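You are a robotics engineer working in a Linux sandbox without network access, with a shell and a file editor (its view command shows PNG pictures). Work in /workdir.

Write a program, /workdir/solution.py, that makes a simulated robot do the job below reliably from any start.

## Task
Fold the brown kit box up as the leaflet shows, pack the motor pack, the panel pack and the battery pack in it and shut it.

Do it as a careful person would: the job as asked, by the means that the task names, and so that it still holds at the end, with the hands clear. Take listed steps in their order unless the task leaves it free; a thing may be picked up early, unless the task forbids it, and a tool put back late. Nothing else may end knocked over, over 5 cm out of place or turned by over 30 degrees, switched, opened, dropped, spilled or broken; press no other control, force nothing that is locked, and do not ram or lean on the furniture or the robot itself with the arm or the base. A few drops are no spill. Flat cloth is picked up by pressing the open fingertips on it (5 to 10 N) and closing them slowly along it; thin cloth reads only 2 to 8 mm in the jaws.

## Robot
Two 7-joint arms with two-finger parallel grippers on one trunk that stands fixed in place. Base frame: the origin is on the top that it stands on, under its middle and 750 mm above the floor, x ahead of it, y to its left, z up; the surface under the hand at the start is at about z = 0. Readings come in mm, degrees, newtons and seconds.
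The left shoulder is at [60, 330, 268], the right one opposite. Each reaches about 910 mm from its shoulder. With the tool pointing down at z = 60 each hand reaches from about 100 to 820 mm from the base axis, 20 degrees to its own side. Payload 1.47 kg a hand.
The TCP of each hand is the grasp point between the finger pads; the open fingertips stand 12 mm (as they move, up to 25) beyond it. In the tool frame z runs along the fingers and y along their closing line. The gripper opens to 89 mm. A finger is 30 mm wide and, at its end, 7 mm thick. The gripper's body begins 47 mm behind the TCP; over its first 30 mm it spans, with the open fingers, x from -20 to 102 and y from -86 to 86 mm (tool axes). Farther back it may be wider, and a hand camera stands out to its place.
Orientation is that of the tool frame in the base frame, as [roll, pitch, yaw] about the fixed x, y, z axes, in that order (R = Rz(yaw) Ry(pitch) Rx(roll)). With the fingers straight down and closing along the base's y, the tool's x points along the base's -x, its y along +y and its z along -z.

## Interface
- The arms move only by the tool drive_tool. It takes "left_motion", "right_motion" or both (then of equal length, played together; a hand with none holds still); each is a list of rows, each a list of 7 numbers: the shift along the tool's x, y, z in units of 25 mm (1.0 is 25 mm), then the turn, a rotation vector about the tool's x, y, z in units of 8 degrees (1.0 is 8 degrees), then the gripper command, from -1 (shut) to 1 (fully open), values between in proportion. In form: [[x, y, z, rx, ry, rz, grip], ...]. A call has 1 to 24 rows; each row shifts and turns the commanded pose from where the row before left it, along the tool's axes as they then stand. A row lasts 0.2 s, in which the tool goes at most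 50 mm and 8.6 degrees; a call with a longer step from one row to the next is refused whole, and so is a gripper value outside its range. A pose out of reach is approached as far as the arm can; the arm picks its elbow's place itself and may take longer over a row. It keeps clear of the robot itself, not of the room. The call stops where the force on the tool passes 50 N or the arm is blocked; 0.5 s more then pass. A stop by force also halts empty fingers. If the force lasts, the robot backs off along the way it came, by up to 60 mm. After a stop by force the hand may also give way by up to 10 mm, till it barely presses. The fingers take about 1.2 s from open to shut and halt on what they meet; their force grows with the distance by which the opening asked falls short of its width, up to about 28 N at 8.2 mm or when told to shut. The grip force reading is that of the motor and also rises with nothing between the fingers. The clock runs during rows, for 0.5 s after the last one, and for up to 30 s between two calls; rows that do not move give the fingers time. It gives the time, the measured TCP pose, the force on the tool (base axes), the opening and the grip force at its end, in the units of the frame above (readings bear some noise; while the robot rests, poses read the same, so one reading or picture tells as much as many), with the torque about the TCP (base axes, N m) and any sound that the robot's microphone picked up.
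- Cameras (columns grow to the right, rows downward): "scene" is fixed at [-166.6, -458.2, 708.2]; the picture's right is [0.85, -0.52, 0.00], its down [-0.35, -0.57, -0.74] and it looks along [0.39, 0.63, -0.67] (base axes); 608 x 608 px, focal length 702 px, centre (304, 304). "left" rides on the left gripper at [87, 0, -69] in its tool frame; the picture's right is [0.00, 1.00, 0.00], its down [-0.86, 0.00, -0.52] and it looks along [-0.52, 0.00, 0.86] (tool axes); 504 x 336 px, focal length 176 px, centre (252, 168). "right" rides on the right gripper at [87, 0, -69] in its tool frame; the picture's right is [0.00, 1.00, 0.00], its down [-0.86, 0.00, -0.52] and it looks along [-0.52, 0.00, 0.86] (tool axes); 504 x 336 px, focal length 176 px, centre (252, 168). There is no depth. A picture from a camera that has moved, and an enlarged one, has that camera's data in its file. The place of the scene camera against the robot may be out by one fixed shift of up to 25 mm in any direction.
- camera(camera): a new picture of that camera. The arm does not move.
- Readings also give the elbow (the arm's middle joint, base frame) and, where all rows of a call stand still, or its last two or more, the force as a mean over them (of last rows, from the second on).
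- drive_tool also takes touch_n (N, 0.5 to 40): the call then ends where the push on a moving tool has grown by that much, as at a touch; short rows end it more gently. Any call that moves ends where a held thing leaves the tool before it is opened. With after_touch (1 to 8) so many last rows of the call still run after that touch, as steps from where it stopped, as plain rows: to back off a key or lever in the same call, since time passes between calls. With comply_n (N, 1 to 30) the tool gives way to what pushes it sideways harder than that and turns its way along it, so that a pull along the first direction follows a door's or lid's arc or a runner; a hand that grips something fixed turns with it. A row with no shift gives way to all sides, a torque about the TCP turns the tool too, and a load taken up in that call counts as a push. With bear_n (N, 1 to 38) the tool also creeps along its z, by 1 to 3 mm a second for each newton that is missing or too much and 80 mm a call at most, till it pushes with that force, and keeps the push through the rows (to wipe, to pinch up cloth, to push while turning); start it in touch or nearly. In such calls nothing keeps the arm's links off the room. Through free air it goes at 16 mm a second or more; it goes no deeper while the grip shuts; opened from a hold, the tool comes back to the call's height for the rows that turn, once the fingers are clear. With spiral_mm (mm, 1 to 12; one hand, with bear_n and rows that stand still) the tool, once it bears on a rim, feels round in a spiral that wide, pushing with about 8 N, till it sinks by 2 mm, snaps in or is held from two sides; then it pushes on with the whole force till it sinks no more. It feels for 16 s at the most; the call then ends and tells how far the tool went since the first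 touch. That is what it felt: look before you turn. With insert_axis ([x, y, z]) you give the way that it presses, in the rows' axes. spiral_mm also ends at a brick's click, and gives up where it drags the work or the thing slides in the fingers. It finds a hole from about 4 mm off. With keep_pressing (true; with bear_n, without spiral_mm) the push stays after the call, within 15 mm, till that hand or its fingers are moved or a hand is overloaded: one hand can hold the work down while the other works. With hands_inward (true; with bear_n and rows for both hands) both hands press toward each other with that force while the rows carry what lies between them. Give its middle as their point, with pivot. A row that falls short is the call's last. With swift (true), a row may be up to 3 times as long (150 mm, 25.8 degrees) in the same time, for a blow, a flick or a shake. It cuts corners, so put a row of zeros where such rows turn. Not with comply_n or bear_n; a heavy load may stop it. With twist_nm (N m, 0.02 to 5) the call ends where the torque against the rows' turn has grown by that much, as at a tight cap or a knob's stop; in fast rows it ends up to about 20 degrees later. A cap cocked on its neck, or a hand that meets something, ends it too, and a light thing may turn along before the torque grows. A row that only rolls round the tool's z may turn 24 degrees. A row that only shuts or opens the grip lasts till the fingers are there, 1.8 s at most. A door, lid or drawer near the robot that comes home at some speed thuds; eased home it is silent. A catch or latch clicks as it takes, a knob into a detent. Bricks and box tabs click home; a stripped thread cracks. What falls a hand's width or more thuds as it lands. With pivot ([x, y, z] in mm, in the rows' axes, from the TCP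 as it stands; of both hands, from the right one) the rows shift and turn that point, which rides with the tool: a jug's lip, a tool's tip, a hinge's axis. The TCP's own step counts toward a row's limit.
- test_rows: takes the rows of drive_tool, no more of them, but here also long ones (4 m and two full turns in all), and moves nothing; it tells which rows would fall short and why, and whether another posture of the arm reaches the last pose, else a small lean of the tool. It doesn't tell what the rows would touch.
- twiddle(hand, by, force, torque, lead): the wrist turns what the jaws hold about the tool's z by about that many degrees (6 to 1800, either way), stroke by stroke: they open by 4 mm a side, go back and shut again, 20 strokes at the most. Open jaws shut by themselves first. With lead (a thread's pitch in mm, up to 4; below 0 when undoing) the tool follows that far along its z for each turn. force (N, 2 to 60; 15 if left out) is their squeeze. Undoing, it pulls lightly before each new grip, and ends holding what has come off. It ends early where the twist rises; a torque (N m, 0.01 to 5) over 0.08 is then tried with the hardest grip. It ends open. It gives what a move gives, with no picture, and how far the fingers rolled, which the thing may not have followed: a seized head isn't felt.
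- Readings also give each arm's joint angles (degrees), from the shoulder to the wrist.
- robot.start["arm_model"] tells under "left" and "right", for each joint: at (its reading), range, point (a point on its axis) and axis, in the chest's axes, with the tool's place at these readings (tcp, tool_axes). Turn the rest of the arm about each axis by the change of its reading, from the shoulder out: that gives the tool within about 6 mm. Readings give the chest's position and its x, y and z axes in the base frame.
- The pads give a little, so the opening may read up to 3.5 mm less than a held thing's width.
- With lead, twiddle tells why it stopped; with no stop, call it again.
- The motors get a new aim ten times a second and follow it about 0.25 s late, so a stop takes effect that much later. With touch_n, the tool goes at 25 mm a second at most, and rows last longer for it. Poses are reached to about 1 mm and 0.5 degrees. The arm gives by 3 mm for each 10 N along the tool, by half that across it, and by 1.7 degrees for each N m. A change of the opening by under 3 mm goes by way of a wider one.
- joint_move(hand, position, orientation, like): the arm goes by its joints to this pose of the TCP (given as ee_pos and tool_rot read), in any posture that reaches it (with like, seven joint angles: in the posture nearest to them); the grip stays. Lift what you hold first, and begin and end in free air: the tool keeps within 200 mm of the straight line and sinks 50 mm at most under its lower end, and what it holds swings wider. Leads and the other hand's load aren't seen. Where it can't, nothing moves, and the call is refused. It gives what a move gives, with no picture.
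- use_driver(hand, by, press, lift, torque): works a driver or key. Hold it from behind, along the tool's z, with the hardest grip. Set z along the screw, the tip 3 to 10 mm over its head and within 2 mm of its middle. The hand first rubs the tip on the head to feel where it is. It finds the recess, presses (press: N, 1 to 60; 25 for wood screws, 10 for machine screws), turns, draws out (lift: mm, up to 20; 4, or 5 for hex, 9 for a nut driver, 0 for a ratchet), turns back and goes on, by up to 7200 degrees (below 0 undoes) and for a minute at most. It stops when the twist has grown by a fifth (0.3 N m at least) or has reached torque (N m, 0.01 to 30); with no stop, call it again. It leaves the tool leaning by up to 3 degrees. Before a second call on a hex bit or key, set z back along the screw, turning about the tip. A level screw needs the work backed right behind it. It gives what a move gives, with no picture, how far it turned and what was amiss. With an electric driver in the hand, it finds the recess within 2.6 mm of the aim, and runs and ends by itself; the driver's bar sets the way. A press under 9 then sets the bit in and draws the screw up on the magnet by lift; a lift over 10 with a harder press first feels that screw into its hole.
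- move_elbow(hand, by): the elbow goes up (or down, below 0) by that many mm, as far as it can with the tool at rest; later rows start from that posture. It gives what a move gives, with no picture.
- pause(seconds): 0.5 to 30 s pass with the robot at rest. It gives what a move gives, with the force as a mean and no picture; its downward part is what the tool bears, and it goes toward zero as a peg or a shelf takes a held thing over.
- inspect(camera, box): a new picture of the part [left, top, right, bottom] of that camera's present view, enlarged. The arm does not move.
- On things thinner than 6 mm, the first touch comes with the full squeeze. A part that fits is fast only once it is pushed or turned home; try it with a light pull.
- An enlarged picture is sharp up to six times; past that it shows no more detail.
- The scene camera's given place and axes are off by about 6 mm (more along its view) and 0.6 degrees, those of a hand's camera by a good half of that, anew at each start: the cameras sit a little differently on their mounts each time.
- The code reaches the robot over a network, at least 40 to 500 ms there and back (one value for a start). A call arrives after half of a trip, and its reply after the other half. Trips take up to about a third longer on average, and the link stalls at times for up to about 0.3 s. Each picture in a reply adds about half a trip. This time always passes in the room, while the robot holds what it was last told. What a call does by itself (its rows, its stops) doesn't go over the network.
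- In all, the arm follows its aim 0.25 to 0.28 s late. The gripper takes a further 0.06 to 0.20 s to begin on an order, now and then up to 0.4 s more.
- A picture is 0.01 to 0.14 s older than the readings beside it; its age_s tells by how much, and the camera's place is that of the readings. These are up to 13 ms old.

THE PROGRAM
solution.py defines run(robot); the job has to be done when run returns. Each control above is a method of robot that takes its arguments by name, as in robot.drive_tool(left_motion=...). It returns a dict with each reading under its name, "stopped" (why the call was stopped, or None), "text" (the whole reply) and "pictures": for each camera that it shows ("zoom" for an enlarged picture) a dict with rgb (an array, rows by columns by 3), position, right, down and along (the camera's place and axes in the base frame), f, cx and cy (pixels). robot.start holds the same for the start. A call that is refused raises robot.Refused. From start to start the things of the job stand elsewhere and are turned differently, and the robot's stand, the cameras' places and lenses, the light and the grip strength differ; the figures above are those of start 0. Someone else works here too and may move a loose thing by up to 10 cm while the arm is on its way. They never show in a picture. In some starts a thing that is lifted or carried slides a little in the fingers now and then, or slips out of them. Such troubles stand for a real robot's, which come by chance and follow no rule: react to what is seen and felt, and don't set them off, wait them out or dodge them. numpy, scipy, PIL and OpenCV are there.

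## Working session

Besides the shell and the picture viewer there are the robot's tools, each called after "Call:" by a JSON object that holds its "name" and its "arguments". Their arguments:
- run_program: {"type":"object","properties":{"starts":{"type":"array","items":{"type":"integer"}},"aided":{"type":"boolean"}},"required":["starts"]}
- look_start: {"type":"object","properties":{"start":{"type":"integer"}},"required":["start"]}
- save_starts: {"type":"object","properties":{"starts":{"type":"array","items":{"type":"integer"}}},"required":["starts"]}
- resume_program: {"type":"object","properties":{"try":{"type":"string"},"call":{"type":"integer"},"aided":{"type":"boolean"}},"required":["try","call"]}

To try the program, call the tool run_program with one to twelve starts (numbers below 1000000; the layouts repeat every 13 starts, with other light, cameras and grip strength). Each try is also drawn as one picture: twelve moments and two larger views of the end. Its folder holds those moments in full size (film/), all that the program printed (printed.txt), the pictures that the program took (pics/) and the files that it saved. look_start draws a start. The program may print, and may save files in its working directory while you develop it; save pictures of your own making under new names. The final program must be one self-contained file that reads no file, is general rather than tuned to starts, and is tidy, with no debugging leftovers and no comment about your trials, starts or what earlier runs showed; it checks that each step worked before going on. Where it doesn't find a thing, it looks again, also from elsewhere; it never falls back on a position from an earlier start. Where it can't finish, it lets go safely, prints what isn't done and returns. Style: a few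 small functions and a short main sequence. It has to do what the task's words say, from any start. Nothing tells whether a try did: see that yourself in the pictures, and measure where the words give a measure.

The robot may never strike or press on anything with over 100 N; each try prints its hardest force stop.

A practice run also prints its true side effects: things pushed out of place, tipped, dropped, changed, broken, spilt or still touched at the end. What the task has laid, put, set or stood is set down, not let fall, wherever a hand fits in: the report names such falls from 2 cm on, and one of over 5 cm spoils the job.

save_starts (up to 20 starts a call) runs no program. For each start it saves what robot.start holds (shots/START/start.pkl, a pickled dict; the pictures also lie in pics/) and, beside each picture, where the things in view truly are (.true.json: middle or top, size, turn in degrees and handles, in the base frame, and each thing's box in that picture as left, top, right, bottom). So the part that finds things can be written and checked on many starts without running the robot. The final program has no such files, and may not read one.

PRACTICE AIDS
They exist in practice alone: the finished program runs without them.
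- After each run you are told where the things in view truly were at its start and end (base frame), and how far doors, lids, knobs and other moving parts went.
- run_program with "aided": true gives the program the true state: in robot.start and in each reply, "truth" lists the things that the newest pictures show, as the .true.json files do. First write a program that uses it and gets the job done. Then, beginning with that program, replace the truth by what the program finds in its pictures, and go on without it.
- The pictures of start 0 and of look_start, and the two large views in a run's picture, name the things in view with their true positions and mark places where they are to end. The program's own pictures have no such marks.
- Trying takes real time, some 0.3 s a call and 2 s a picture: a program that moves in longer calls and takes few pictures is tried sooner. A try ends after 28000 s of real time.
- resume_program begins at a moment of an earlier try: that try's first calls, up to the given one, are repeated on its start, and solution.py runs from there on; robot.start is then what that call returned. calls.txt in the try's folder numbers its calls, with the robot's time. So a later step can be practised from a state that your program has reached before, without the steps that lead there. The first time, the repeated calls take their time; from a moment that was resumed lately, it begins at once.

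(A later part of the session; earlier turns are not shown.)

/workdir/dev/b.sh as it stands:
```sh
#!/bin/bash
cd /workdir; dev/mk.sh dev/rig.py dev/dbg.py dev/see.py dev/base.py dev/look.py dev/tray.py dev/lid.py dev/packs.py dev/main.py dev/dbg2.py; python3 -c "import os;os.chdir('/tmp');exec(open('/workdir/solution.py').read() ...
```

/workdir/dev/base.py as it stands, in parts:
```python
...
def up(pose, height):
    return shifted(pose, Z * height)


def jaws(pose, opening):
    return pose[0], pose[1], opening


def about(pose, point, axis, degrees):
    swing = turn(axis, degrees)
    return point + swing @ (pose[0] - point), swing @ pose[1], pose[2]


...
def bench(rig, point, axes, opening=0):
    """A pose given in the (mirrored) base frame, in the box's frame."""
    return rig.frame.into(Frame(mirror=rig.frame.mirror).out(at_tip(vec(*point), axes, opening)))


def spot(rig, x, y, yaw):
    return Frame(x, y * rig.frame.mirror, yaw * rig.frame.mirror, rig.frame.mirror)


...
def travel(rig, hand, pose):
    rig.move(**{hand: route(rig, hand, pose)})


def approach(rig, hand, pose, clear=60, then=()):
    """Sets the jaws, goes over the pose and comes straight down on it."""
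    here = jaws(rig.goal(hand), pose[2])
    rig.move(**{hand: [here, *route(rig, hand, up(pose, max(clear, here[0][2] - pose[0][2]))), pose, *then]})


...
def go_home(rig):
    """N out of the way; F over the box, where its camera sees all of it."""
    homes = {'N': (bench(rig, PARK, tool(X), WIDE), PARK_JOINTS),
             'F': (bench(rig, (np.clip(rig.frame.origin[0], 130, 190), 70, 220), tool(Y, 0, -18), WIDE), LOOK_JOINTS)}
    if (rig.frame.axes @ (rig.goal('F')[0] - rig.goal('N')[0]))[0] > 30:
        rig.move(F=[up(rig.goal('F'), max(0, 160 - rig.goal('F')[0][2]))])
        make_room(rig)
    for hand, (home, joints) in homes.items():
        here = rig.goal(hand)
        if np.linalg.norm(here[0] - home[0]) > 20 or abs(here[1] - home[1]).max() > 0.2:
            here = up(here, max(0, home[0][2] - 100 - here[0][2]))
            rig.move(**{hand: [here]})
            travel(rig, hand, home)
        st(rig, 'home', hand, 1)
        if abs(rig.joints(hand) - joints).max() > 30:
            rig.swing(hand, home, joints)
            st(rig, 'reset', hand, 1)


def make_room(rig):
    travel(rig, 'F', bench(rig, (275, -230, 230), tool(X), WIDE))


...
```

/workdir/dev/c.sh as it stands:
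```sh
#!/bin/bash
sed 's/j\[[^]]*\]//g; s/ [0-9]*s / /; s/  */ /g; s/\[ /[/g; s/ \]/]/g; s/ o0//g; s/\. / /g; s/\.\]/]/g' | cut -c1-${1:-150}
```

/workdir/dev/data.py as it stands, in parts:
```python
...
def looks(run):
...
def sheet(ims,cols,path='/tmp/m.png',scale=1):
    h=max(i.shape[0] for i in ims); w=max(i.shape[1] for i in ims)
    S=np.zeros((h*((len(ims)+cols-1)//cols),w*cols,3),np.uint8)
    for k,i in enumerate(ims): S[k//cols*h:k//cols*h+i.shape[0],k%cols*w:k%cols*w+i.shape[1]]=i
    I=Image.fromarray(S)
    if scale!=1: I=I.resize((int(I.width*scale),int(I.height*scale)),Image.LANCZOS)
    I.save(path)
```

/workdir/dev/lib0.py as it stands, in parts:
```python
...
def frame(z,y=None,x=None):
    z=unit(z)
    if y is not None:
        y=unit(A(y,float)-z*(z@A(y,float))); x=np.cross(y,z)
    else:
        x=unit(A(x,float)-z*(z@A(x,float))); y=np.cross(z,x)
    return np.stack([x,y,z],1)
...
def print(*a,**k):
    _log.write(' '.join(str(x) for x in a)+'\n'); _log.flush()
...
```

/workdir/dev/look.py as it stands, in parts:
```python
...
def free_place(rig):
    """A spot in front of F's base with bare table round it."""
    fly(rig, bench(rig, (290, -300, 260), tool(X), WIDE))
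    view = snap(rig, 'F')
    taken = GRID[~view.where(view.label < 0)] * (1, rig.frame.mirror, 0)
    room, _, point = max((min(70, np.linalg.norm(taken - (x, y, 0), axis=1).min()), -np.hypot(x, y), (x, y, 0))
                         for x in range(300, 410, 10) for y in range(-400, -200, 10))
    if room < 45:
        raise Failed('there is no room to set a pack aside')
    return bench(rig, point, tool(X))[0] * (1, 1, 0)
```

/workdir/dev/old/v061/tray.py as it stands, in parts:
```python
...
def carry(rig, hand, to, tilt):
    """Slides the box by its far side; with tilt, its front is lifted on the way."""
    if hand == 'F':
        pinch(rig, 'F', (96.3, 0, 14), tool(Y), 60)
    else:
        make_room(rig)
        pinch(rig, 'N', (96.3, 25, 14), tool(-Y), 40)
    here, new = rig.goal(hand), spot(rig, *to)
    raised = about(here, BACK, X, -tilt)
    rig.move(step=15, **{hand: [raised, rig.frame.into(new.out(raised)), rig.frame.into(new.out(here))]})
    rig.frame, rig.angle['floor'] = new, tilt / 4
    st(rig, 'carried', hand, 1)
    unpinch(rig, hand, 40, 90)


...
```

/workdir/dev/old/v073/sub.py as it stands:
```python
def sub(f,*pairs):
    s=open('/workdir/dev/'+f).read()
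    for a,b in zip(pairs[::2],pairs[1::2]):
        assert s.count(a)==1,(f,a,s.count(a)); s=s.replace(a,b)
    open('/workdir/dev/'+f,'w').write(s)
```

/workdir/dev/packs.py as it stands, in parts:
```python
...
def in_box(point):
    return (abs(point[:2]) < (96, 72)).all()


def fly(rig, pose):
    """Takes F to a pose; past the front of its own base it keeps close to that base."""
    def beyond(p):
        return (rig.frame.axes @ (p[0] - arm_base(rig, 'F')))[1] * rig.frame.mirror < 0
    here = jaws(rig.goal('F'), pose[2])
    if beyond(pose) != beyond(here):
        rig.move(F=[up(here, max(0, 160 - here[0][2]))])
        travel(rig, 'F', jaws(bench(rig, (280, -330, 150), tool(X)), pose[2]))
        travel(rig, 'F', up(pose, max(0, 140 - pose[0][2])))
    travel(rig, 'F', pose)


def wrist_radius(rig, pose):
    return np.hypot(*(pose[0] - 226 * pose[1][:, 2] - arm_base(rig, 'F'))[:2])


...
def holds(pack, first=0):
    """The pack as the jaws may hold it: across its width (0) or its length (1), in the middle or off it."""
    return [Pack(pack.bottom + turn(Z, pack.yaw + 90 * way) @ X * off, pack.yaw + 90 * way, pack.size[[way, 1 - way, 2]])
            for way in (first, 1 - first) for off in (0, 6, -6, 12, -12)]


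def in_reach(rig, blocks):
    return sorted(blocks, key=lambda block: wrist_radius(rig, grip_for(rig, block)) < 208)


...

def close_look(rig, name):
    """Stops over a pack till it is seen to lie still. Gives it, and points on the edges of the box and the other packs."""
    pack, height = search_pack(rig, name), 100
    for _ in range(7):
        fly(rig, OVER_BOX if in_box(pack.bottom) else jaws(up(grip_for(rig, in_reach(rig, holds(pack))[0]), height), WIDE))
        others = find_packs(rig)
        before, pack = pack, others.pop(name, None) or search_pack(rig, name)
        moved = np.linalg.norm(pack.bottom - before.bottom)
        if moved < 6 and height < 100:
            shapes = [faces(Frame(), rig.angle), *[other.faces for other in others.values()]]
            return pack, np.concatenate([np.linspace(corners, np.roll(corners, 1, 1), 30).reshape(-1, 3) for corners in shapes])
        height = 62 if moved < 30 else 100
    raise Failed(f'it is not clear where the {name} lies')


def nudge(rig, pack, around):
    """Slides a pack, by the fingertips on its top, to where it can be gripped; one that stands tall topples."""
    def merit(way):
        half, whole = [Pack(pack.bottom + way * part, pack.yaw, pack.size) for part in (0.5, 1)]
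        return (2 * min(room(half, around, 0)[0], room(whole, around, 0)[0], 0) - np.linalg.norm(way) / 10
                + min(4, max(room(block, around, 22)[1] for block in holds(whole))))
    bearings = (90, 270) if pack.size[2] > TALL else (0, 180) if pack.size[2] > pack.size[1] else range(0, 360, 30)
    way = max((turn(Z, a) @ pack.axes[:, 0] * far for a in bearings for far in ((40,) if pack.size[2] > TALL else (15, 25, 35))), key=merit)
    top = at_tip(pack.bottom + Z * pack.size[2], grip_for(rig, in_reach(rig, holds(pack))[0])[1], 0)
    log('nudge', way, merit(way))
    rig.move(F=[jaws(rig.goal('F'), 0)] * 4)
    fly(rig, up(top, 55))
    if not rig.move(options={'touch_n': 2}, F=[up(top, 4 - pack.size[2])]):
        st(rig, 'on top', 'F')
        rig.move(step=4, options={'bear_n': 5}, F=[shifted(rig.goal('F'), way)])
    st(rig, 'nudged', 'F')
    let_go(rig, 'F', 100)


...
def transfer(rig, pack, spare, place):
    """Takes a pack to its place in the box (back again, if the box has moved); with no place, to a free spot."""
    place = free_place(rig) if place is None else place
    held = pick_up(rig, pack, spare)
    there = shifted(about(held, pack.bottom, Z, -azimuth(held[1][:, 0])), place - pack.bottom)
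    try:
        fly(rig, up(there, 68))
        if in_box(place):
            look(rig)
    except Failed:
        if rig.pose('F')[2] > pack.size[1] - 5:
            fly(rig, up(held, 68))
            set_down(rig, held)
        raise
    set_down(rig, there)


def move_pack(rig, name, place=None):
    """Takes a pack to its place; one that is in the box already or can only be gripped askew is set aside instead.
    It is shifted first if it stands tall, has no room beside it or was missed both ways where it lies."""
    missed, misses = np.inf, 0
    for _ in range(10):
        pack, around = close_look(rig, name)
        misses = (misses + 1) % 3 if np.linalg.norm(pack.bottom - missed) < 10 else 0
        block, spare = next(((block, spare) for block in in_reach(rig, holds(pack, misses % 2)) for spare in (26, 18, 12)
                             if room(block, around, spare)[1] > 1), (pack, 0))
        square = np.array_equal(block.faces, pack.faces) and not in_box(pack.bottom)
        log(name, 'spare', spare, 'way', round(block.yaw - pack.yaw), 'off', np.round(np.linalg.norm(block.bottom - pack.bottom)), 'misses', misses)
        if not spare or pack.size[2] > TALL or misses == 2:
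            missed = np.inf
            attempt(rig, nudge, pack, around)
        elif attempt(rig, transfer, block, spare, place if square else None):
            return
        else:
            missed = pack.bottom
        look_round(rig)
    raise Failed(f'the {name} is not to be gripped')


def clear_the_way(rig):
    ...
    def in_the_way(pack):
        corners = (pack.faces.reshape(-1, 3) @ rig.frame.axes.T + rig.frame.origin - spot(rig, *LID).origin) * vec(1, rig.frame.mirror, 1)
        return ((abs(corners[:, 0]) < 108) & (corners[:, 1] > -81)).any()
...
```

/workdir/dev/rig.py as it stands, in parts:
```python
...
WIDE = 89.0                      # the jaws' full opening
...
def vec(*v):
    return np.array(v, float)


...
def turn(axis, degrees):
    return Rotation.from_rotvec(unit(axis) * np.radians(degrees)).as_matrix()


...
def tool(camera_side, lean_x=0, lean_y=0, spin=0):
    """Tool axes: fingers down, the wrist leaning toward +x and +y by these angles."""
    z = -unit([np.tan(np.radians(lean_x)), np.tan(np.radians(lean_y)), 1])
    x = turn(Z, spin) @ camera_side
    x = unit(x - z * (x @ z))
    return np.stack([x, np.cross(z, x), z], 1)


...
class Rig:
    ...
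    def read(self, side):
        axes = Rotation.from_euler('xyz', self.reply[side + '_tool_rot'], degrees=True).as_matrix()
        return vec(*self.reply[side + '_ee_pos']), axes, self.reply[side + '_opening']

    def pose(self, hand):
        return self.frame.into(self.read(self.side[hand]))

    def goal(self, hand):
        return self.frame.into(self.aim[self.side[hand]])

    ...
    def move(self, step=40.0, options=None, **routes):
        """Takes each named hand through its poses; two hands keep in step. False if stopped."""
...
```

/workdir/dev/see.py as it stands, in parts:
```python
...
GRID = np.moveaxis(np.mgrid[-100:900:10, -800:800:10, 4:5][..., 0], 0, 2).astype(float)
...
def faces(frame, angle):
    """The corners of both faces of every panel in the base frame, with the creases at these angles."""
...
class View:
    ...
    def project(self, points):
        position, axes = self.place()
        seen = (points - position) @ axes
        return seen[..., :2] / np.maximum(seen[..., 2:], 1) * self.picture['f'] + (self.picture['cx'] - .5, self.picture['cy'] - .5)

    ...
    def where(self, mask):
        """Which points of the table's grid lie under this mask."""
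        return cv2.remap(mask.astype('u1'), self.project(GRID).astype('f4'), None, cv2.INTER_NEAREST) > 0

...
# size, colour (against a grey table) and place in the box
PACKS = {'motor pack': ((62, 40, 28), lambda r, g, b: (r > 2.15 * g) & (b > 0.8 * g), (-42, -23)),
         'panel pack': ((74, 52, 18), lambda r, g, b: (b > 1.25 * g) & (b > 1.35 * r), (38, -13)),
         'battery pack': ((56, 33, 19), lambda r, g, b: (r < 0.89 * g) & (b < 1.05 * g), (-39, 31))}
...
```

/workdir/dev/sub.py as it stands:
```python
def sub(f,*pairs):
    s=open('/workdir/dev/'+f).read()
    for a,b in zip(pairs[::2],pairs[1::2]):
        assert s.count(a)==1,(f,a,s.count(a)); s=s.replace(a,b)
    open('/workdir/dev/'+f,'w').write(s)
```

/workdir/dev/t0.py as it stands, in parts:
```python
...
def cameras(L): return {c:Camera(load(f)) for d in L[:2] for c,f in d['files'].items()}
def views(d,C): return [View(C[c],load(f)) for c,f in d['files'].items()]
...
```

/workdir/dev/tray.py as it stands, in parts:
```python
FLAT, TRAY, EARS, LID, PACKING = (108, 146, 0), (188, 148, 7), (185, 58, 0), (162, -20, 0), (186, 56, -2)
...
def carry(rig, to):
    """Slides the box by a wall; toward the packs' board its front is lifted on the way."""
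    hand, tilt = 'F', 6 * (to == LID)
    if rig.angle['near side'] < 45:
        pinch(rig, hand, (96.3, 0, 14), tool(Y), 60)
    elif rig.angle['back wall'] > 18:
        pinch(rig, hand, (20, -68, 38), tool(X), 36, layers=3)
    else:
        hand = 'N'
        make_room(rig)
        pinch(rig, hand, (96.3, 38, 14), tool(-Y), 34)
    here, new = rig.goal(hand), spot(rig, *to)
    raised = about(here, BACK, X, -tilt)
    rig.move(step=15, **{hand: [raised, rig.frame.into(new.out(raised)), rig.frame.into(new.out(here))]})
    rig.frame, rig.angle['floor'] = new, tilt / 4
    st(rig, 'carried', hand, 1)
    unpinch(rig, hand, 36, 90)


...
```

```bash
cd /workdir; grep -nE ' wt=| iw=|click' runs/079_start132/log.txt | awk -F: '$1>100' | sed 's/ e\[[^]]*\]//g' | dev/c.sh 400 | grep -v ' see ' | sed -E 's/ (bw|fbe|ffe|flap|fs|fw|fwg|lid|nbe|nfe|ns|nwg)=[-0-9]+//g' | cut -c1-130 | tail -32; for s in 130 131 133 135 137 138 139 140 142; do echo $s $(grep '^state' runs/079_start$s/log.txt | grep -o 'wt=[0-9]*' | tr '\n' ' '); done
```

```text
102: ! 212 heard: click, click
103:lean F[-69.7 -65 61.5] F[0 -10 29] o66 iw=98 wt=82 box[0 1 2] -0
105:locked iw=95 box[0 1 2] 1
108:state iw=95 wt=84 box[0 0 2] 1
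133:state iw=95 wt=84 box[1 0 2] 0
138:state iw=95 wt=84 box[1 0 2] 0
159:state iw=95 wt=84 box[1 0 2] 0
175:state iw=95 wt=84 box[1 -1 2] 1
190:state iw=95 wt=84 box[1 -1 2] 0
200:state iw=95 wt=84 box[1 0 2] 1
294:state iw=98 wt=81 box[-1 1 2] -0
388:state iw=99 wt=80 box[-1 0 2] 0
481:state iw=101 wt=78 box[0 2 2] 0
635:state iw=103 wt=76 box[0 0 2] 1
659:state iw=104 wt=75 box[0 2 2] 0
130 wt=6 wt=89 wt=88 wt=88 wt=88 wt=88 wt=88 wt=88 wt=89 wt=88 wt=87
131 wt=6 wt=89 wt=89 wt=89 wt=89 wt=89 wt=89 wt=89 wt=88 wt=87
133 wt=8 wt=89 wt=89 wt=89 wt=89 wt=89 wt=89 wt=89 wt=89 wt=89
135 wt=6 wt=89 wt=89 wt=89 wt=89 wt=89 wt=89 wt=89 wt=88 wt=88 wt=88 wt=88
137 wt=15 wt=89 wt=89 wt=89 wt=88 wt=88 wt=88 wt=88 wt=88 wt=88 wt=88
138 wt=8 wt=87 wt=87 wt=87 wt=87 wt=87 wt=87 wt=87 wt=87 wt=87
139 wt=6 wt=88 wt=88 wt=88 wt=88 wt=88 wt=88 wt=88 wt=87 wt=86
140 wt=4 wt=82 wt=82 wt=82 wt=82 wt=82 wt=82
142 wt=7 wt=88 wt=88 wt=88 wt=88 wt=88 wt=88 wt=88 wt=87 wt=87
```

```bash
cd /workdir; grep -B6 -m1 'out of reach' runs/079_start135/log.txt | cut -c1-250; grep -A2 -m1 'TROUBLE pack_box' runs/079_start135/log.txt | cut -c1-250; for s in 137 139; do grep -E -A3 'bat.* spare' runs/079_start$s/log.txt | head -5| cut -c1-200;  done; echo; grep -B8 -A3 'jaws missed' runs/079_start138/log.txt | dev/c.sh 200; grep -B8 -A1 'card gives' runs/079_start131/log.txt | dev/c.sh 170
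```

```text
first 179s  F[-114.1   -8.    49.6] e[-6.4 -3.  -0.3] F[-11  -3   3] o47  ns=31 box[1 0 2] 0
  off -0.1
released 181s  F[-127.5   -8.7   26.7] e[0. 0. 0.] F[0 0 0] o45  ns=10 box[1 0 2] 0
folded 186s  F[-58.4  -3.   49.5] e[-4.3  2.   7.7] F[-11  -8  18] o25 j[ 75  16  11 130 -31  35  14]  nbe=-27 nfe=-27 ns=147 box[1 0 1] 0
left 189s  F[-95.5  -4.1 133.1] e[0. 0. 0.] F[ 0 -1  0] o40  nbe=-12 nfe=-12 ns=75 box[1 0 2] 0
  see look True err[-1.6 -0.4] -0.0 moved [-0.7 -0. ] ns=77/75 nfe=-11/-12 nbe=-12/-12
   ! 132 right hand out of reach, approached as far as the arm can: row 6 (row 6: the arm would meet the robot's body; short by 4.0 mm and 0.0 degrees)
TROUBLE pack_box a pose was out of reach
at 835s  N[ 96.3 273.5 342.2] e[ 0.  -0.1  0. ] F[ 0  0 -1] o88 j[ 51 -58 -26 135 -22 100  33] F[-116.  -124.6  135.8] e[0. 0. 0.] F[0 1 0] o89 j[ 61 -26  28 154  12  62  31]  box[1 0 2] 0
  see look_round True err[-0.4  0.5] -0.0 moved [0.2 0.2] bw=40/38 lid=-2/-0 flap=54/51
battery pack spare 26 way 0 off 0.0 misses 0
gripped 920s  F[-111.9 -225.8   39.3] e[0. 0. 0.] F[0 0 1] o33 j[ 73 -23  14 174  13  48   2]  box[0 0 2] -0
DROP [-30.6 -12.8 114.3]
TROUBLE transfer let fall on purpose
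--
battery pack spare 26 way 0 off 0.0 misses 0
gripped 1048s  F[-125.1 -262.4   40.6] e[0. 0. 0.] F[1 0 0] o33 j[ 61 -22  33 171  16  56  -9]  box[0 0 2] -0
   ! 630 stopped in row 2 (left hand): the held thing left the tool
TROUBLE transfer stopped in row 2 (left hand): the held thing left the tool; the commanded pose is now the measured one
--

 packs | pan [17 -247 8] y9 h18 s0.98 err[0 -3 0] 0
 packs 
 packs | mot [24 -323 8] y-3 h28 s0.90 err[0 -1 0] 3
 packs | mot [23 -322 8] y-0 h28 s0.95 err[-1 -1 0] 0 | pan [16 -241 8] y7 h18 s0.96 err[-1 3 0] 2 | bat [129 -412 0] y1 h19 s0.98 err[-1 0 0] 0
 packs | mot [24 -324 11] y6 h28 s0.87 err[0 -3 3] -6 | pan [15 -242 8] y8 h18 s0.96 err[-2 2 0] 1 | bat [129 -412 1] y-2 h19 s0.97 err[-1 0 0] 3
motor pack spare 26 way 0 off 0.0 misses 0
landed F[34.2 -323.5 56.3] e[0 0 0] F[0 0 1] o66 bw=37 box[0 1 2] -0
gripped F[33 -323.6 62.2] e[0 0 0] F[-1 1 0] box[0 1 2] -0
TROUBLE transfer the jaws missed the pack
at N[98.1 279.7 341.3] e[0 0 0] F[0 0 -1] o89 F[33 -323.6 62.2] e[0 0 0] F[-1 1 0] box[0 1 2] -0
 see look_round True err[0.2 -0.7] -0.3 moved [0 -0] bw=36/37 lid=1/-0 flap=51/51
 packs 
pinched F[96.7 -2.6 36.8] e[0.4 -2.6 -1.6] F[0 0 4] o3 fs=90 box[0 -1 2] 0
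carried F[96.6 -3.3 37.8] e[0 0 0] F[0 0 -1] o3 box[0 -1 2] 0
 see look_round True err[0.9 0.2] 0.0 moved [-0.2 -0.7] 
bring [0.2 0.7 0] -0.018737831893730572
 see look True err[0.1 0.6] 0.1 moved [-0.7 0.4] 
hold N[57.4 4.6 28.6] e[7.1 -4.6 9.7] F[8 0 20] fs=76 box[-1 -1 2] -0
table F[-134 -5.8 25.6] e[-1.4 -0.8 2.3] F[0 -2 3] o45 box[-1 -1 2] -0
swept F[-124 -5.7 26.3] e[-6.4 -0.7 0.7] F[-7 -1 1] o46 box[-1 -1 2] -0
TROUBLE near_side the card gives way
at N[56.6 4.3 28.7] e[6.4 -4.9 9.8] F[6 -2 20] F[-86.7 -6.2 28.5] e[-1.9 -1.2 2.9] F[-1 1 2] o45 box[-1 -1 2] -0
```

```bash
cd /workdir; python3 - <<'EOF'
exec(open('dev/sub.py').read())
s=open('dev/packs.py').read()
a=s.index('def fly('); b=s.index('def wrist_radius')
s=s[:a]+s[b:]; open('dev/packs.py','w').write(s)
sub('base.py','''def approach(''','''def fly(rig, pose):
    """Takes F to a pose; on the way it keeps off the trunk, and close to its own base when it passes that."""
    here = jaws(rig.goal('F'), pose[2])
    x, y, z = on_bench(rig, np.array([here[0], pose[0]])).T
    if y.min() < -340 < y.max():
        rig.move(F=[up(here, max(0, 160 - z[0]))])
        travel(rig, 'F', jaws(bench(rig, (280, -330, 150), tool(X)), pose[2]))
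        travel(rig, 'F', up(pose, max(0, 140 - z[1])))
    elif y.min() < -90 < y.max() and x.min() < 120:
        travel(rig, 'F', jaws(bench(rig, (150, -90, z.max() - 20), tool(X, spin=45)), pose[2]))
    travel(rig, 'F', pose)


def approach(''','''def spot(''','''def on_bench(rig, points):
    """Points given in the box's frame, in the (mirrored) base frame."""
    return (points @ rig.frame.axes.T + rig.frame.origin) @ rig.frame.flip


def spot(''','''            travel(rig, hand, home)
''','''            if hand == 'F':
                fly(rig, home)
            else:
                travel(rig, hand, home)
''',"    travel(rig, 'F', bench(rig, (275, -230, 230), tool(X), WIDE))","    fly(rig, bench(rig, (275, -230, 230), tool(X), WIDE))")
sub('packs.py',"(pack.faces.reshape(-1, 3) @ rig.frame.axes.T + rig.frame.origin - spot(rig, *LID).origin) * vec(1, rig.frame.mirror, 1)","on_bench(rig, pack.faces.reshape(-1, 3)) - vec(*LID[:2], 0)",
 "for spare in (26, 18, 12)\n","for spare in (26, 18, 12)\n","'bear_n': 5","'bear_n': 6")
sub('look.py','''    room, _, point = max((min(70, np.linalg.norm(taken - (x, y, 0), axis=1).min()), -np.hypot(x, y), (x, y, 0))
                         for x in range(300, 410, 10) for y in range(-400, -200, 10))
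''','''    spots = [vec(60, -330, 0) + turn(Z, bearing) @ X * r for bearing in range(-35, 56, 3) for r in (222, 236, 250)]
    point = max(spots, key=lambda spot: np.linalg.norm(taken - spot, axis=1).min())
    room = np.linalg.norm(taken - point, axis=1).min()
''')
sub('see.py',"(-42, -23))","(-36, -23))","(38, -13))","(41, -13))")
sub('tray.py',"(20, -68, 38)","(20, -68, 32)")
EOF
dev/b.sh; cat dev/data.py; cat dev/t0.py | head -30; head -c 600 runs/079_start140/looks.jsonl
```

```text
import json,glob,os,numpy as np
from PIL import Image
def load(p):
    d=json.load(open(p[:-4]+'.json')); d['rgb']=np.array(Image.open(p).convert('RGB')); d['file']=p
    for k in('position','right','down','along'): d[k]=np.array(d[k])
    return d
def looks(run):
    fs=[f for f in sorted(glob.glob(f'/workdir/runs/{run}/pics/*.png'),key=lambda f:int(os.path.basename(f).split('_')[0])) if not os.path.basename(f).startswith('000')]
    out=[];i=0
    for l in open(f'/workdir/runs/{run}/looks.jsonl'):
        d=json.loads(l); P={}
        for cam,pos in d['pics'].items():
            if i>=len(fs): return out
            assert fs[i].endswith(cam+'.png'),(fs[i],cam)
            P[cam]=fs[i]; i+=1
        d['files']=P; out.append(d)
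    return out
def sheet(ims,cols,path='/tmp/m.png',scale=1):
    h=max(i.shape[0] for i in ims); w=max(i.shape[1] for i in ims)
    S=np.zeros((h*((len(ims)+cols-1)//cols),w*cols,3),np.uint8)
    for k,i in enumerate(ims): S[k//cols*h:k//cols*h+i.shape[0],k%cols*w:k%cols*w+i.shape[1]]=i
    I=Image.fromarray(S)
    if scale!=1: I=I.resize((int(I.width*scale),int(I.height*scale)),Image.LANCZOS)
    I.save(path)
import sys; sys.path.insert(0,'/workdir/dev')
from data import *
import cv2,time,collections
np.set_printoptions(precision=1,suppress=True,linewidth=200)
for f in('rig','base','see'): exec(open(f'/workdir/dev/{f}.py').read())
def true_state(d):
    T=d['truth']; t=T['brown kit box']; m=1 if cos(t['yaw'])>0 else -1
    fr=Frame(t['centre'][0],t['centre'][1],wrap(t['yaw']-(180 if m<0 else 0)),m); A={n:0 for n in PANELS}
    for n,t2 in T.items():
        if 'now' in t2:
            w=n.replace('lid wing','wing').replace('lid flap','flap').split()
            if w[0] in('left','right'): w[0]='far' if (w[0]=='right')==(m>0) else 'near'
            A[' '.join(w)]=t2['now'] if abs(t2['now'])>2 else 0
    A['floor']=t['tilt']; A['back wall']=A['back wall']-t['tilt'] if A['back wall']>t['tilt']+3 else 0
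    return fr,A
def cameras(L): return {c:Camera(load(f)) for d in L[:2] for c,f in d['files'].items()}
def views(d,C): return [View(C[c],load(f)) for c,f in d['files'].items()]
def draw(v,corners,k=3,box=None):
    im=cv2.resize(v.picture['rgb'],None,fx=k,fy=k,interpolation=cv2.INTER_CUBIC)
    for f in v.project(corners): cv2.polylines(im,[np.round(((f+.5)*k-.5)*16).astype(np.int32)],True,(255,255,0),1,cv2.LINE_AA,4)
    p=v.rim[:,:2]/v.rim[:,2:]*v.picture['f']+(v.picture['cx'],v.picture['cy'])
    for q in p*k: im[min(int(q[1]),im.shape[0]-1),min(int(q[0]),im.shape[1]-1)]=(255,0,0)
    return im
def calibrate(L,C):
    S=[i for i,d in enumerate(L) if d['by'][0]=='survey']; S=[S[0]-1,*S[:6]]
    V=[v for i in S for v in views(L[i],C)]; fr,A=true_state(L[S[-1]])
    f2,_=fit_box(V,fr,A,[C['left'],C['right']]); return V,fr,f2,A
{"tag": "snap", "by": ["find_blank", "run", "<module>", "_run_code", "_run_module_as_main"], "time": 10.0, "mirror": 1, "truth": {"brown kit box": {"name": "brown kit box", "centre": [73.0, -180.0, 2.0], "size": [193.0, 143.0, 3.0], "yaw": -172.0, "tilt": 0, "foot_top_z": [0.0, 3.0]}, "motor pack": {"name": "motor pack", "centre": [155.0, 72.0, 22.0], "size": [62.0, 40.0, 28.0], "yaw": -1.0, "tilt": 0, "foot_top_z": [8.0, 36.0]}, "inside": {"name": "brown kit box inside", "top": [73.0, -182.0, 3.0], "size": [166.0, 106.0], "yaw": -172.0}, "panel pack": {"name": "panel pack", "centre": [163.0, 
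```

```bash
cd /workdir; cat > dev/t3.py <<'EOF'
exec(open('/workdir/dev/t0.py').read())
ims=[]
for run in sorted(os.listdir('/workdir/runs')):
    if not run.startswith('079'): continue
    L=looks(run); C=cameras(L)
    for d in [d for d in L if 'free_place' in d['by']][:1]:
        v=views(d,C)[0]; m=d['mirror']
        taken=GRID[~v.where(v.label<0)]*(1,m,0)
        spots=[vec(60,-330,0)+turn(Z,b)@X*r for b in range(-35,56,3) for r in (222,236,250)]
        p=max(spots,key=lambda s:np.linalg.norm(taken-s,axis=1).min()); print(run,p,np.linalg.norm(taken-p,axis=1).min().round())
        im=v.picture['rgb'].copy()
        for s in spots: cv2.circle(im,np.int32(v.project(s*(1,m,1))),1,(255,255,0),-1)
        cv2.circle(im,np.int32(v.project(p*(1,m,1))),6,(255,0,0),2); ims.append(im)
sheet(ims,4,scale=.8)
EOF
python3 dev/t3.py
```

```text
Traceback (most recent call last):
  File "/workdir/dev/t3.py", line 14, in <module>
    sheet(ims,4,scale=.8)
    ~~~~~^^^^^^^^^^^^^^^^
  File "/workdir/dev/data.py", line 19, in sheet
    h=max(i.shape[0] for i in ims); w=max(i.shape[1] for i in ims)
ValueError: max() iterable argument is empty
```

View /tmp/m.png

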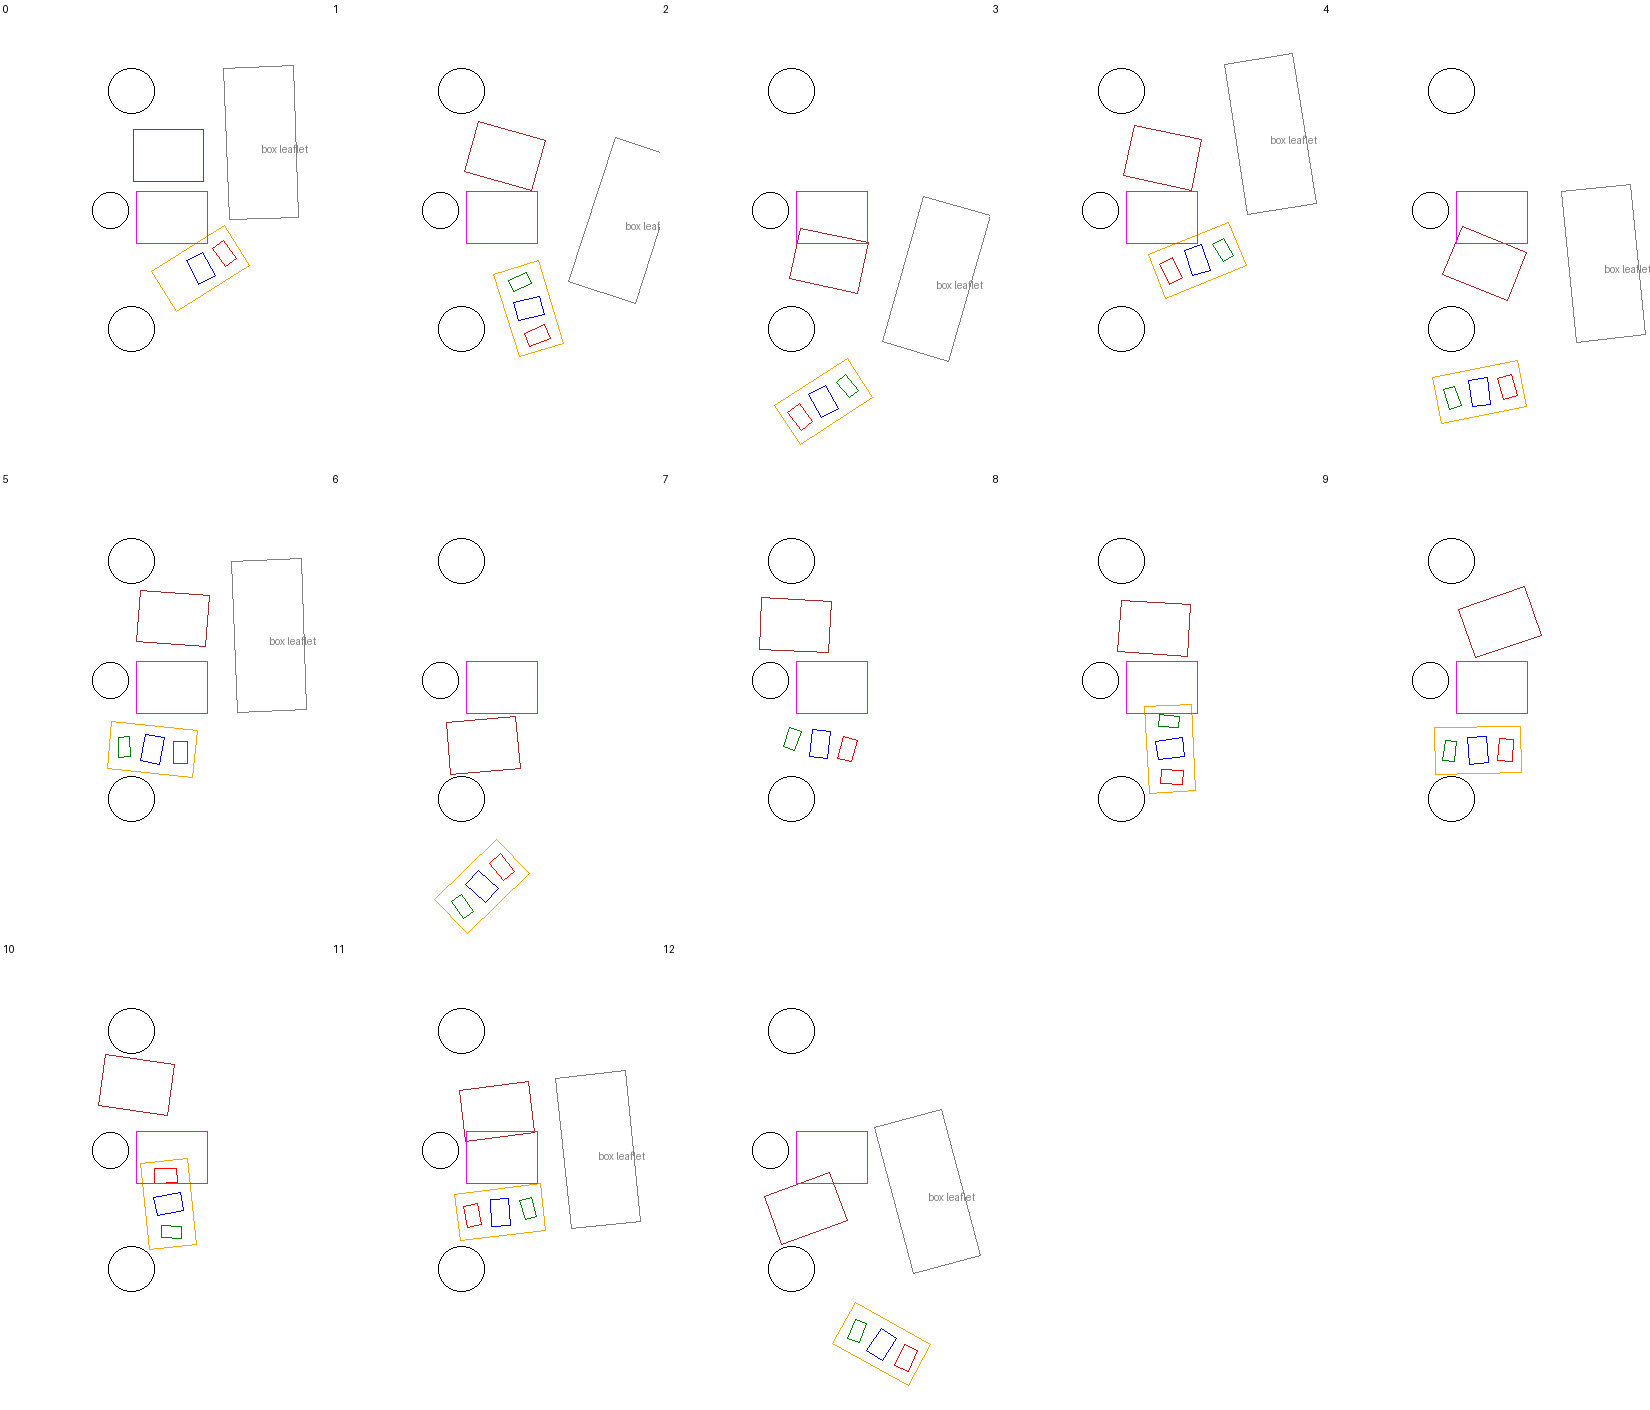

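```bash
cd /workdir; sed -i "s/if 'free_place' in d\['by'\]\]/if d['by'][0]=='transfer' and list(d['pics'].values())[0][2]>330 and list(d['pics'].values())[0][0]>370 and abs(abs(list(d['pics'].values())[0][1])-300)<10]/" dev/t3.py; python3 dev/t3.py && cp /tmp/m.png /tmp/m2.png
```

```text
079_start130 [ 309.4 -312.6    0. ] 87.0
079_start131 [ 284.7 -439.6    0. ] 50.0
079_start132 [ 205.6 -162.5    0. ] 149.0
079_start133 [ 308.1 -299.5    0. ] 97.0
079_start135 [ 308.1 -299.5    0. ] 88.0
079_start137 [ 268.6 -405.9    0. ] 42.0
079_start138 [ 277.9 -372.4    0. ] 72.0
079_start139 [ 309.  -351.8    0. ] 98.0
079_start140 [ 268.6 -405.9    0. ] 42.0
079_start142 [ 205.6 -162.5    0. ] 136.0
```

View /tmp/m2.png

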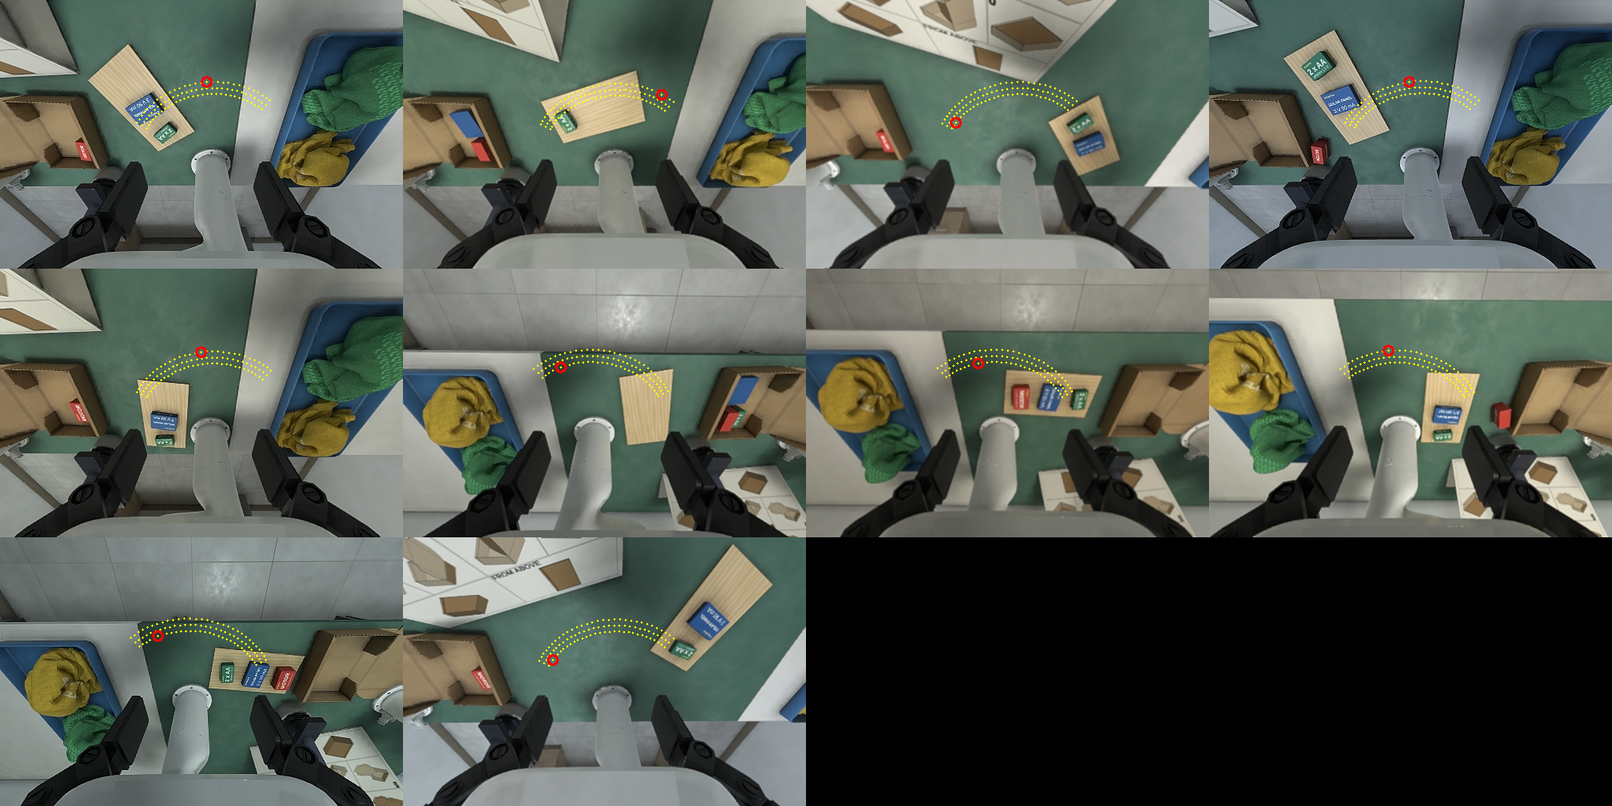

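```bash
cd /workdir; python3 - <<'EOF'
exec(open('dev/sub.py').read())
sub('look.py','''    spots = [vec(60, -330, 0) + turn(Z, bearing) @ X * r for bearing in range(-35, 56, 3) for r in (222, 236, 250)]
    point = max(spots, key=lambda spot: np.linalg.norm(taken - spot, axis=1).min())
    room = np.linalg.norm(taken - point, axis=1).min()
    if room < 45:
''','''    points = [vec(60, -330, 0) + turn(Z, bearing) @ X * r for bearing in range(-35, 50, 3) for r in (196, 215, 235, 250)]
    point = max(points, key=lambda point: np.linalg.norm(taken - point, axis=1).min())
    if np.linalg.norm(taken - point, axis=1).min() < 42:
''')
sub('packs.py','''place - pack.bottom)
''','''place - pack.bottom)
    while wrist_radius(rig, there) < 222:
        there = about(there, place, Y, 2)
''','''        block, spare = next(((block, spare) for block in in_reach(rig, holds(pack, misses % 2)) for spare in (26, 18, 12)
                             if room(block, around, spare)[1] > 1), (pack, 0))
''','''        blocks = in_reach(rig, holds(pack, misses % 2))
        block, spare = next(((block, spare) for spares in ((26, 18, 12), (8, 5) * in_box(pack.bottom)) for block in blocks for spare in spares
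                             if room(block, around, spare)[1] > spare / 16), (pack, 0))
''',"    return (abs(point[:2]) < (96, 72)).all()","    return abs(point[0]) < 96 and abs(point[1]) < 72")
sub('t3.py',"range(-35,56,3) for r in (222,236,250)","range(-35,50,3) for r in (196,215,235,250)")
EOF
python3 dev/t3.py; python3 -c "
import numpy as np
print((8,5)*bool(np.float64(1)<2))
try: print((8,5)*(np.float64(1)<2))
except Exception as e: print('ERR',e)"
```

```text
079_start130 [ 309.4 -312.6    0. ] 87.0
079_start131 [ 284.7 -439.6    0. ] 50.0
079_start132 [ 201.1 -167.7    0. ] 148.0
079_start133 [ 308.1 -299.5    0. ] 97.0
079_start135 [ 308.1 -299.5    0. ] 88.0
079_start137 [ 247.4 -387.3    0. ] 63.0
079_start138 [ 250.2 -377.4    0. ] 73.0
079_start139 [ 309.  -351.8    0. ] 98.0
079_start140 [ 247.4 -387.3    0. ] 63.0
079_start142 [ 209.4 -175.3    0. ] 141.0
(8, 5)
ERR can't multiply sequence by non-int of type 'numpy.bool'
```

```bash
cd /workdir; python3 - <<'EOF'
exec(open('dev/sub.py').read())
sub('packs.py','''        blocks = in_reach(rig, holds(pack, misses % 2))
        block, spare = next(((block, spare) for spares in ((26, 18, 12), (8, 5) * in_box(pack.bottom)) for block in blocks for spare in spares
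                             if room(block, around, spare)[1] > spare / 16), (pack, 0))
''','''        block, spare = choose_hold(in_reach(rig, holds(pack, misses % 2)), around)
''','''def close_look(''','''def choose_hold(blocks, around):
    """The first hold that the fingers have room for, and by how much the jaws can be wider; by 0 if there is none."""
    return next(((block, spare) for spares in ((26, 18, 12), (8, 5)) for block in blocks for spare in spares
                 if room(block, around, spare)[1] > spare / 16), (blocks[0], 0))


def close_look(''')
EOF
for d in runs/079_* runs/076_*; do echo "${d: -3} $(awk '/^roll/{f=1} /^locked/{print; exit} f' $d/log.txt | grep -E '^lean|click|^locked|^deep' | sed 's/ e\[[^]]*\]//g; s/box.*//; s/! [0-9]* heard://; s/^deep.* o6[0-9]/deep/; s/ [nf][sbf]e*=[-0-9]*//g' | dev/c.sh 90 | tr '\n' '|') $(grep -A1 '==== roll_wall' $d/log.txt | grep -o 'wt=[0-9]*')"; done | cut -c1-260
```

```text
130 deep iw=84 wt=82 | click, click|lean F[-68.2 -67.4 59.8] F[-1 -9 27] o69 iw=92 wt=88 |locked | wt=89
131 deep iw=96 wt=75 | click, click|lean F[-67.7 -63.7 59.5] F[2 -9 28] o69 iw=91 wt=88 |locked | wt=89
132 deep iw=124 | click, click|lean F[-69.7 -65 61.5] F[0 -10 29] o66 iw=98 wt=82 |locked iw=95 | wt=84
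133 deep iw=109 wt=70 | click, click|lean F[-65.3 -67.3 59.7] F[6 -7 27] o67 iw=91 wt=89 |locked | wt=89
135 deep iw=93 wt=77 | click, click|lean F[-67.6 -68.3 59.7] F[1 -10 28] o69 iw=92 wt=88 |locked | wt=89
137 deep iw=92 wt=77 | click, click|lean F[-68.5 -68 59.8] F[1 -9 27] o68 iw=92 wt=88 |locked | wt=89
138 deep iw=76 wt=87 | click, click|lean F[-68.4 -68.6 60.7] F[-2 -9 28] o69 iw=101 wt=80 |locked iw=92 wt=87 | wt=87
139 deep iw=82 wt=84 | click, click|lean F[-68.3 -64.3 59.9] F[0 -6 27] o69 iw=94 wt=87 |locked | wt=88
140 deep iw=123 | click, click|lean F[-70.1 -66.9 61] F[-1 -4 27] o67 iw=100 wt=81 |locked iw=97 | wt=82
142 deep iw=87 wt=80 | click, click|lean F[-69.5 -67.6 60.1] F[-1 -8 27] o69 iw=95 wt=86 |locked iw=91 | wt=88
117 deep iw=83 wt=83 | click, click|lean F[-69.1 -68.3 60.6] F[-1 -10 27] o68 iw=94 wt=86 |locked iw=91 | wt=88
118 deep iw=89 wt=79 | click, click|lean F[-68.4 -68.8 60.2] F[1 -9 27] o67 iw=91 wt=89 |locked | wt=89
119 deep iw=86 wt=81 | click, click|lean F[-69.1 -69.6 60.8] F[0 -11 27] o67 iw=93 wt=88 |locked | wt=89
120 deep iw=106 wt=73 | click, click|lean F[-69.3 -62.9 60.7] F[0 -11 29] o67 iw=93 wt=87 |locked | wt=88
121 deep iw=97 wt=74 | click, click|lean F[-67.7 -68.5 59.9] F[1 -11 29] o68 iw=92 wt=88 |locked | wt=89
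122 deep iw=88 wt=79 | click, click|lean F[-68.7 -69 61] F[0 -9 28] o68 iw=91 wt=88 |locked | wt=88
123 deep iw=108 wt=70 | click, click|lean F[-69.8 -65.7 60.4] F[0 -8 27] o67 iw=92 wt=88 |locked | wt=89
124 deep iw=79 wt=85 | click, click|lean F[-69.1 -63.9 58.6] F[-3 -10 27] o71 iw=95 wt=86 |locked iw=91 wt=88 | wt=88
125 deep iw=88 wt=80 | click, click|lean F[-68.6 -69.3 59.2] F[1 -10 30] o69 iw=92 wt=88 |locked | wt=89
126 deep iw=91 wt=78 | click, click|lean F[-69.4 -64.6 60.1] F[3 -8 27] o68 iw=95 wt=86 |locked iw=91 wt=88 | wt=88
127 deep iw=85 wt=81 | click, click|lean F[-67.1 -66.5 60.2] F[-1 -9 28] o67 iw=91 wt=89 |locked | wt=90
128 deep iw=81 wt=84 | click, click|lean F[-67 -68 59.8] F[-1 -12 29] o69 iw=94 wt=86 |locked iw=90 wt=89 | wt=89
```

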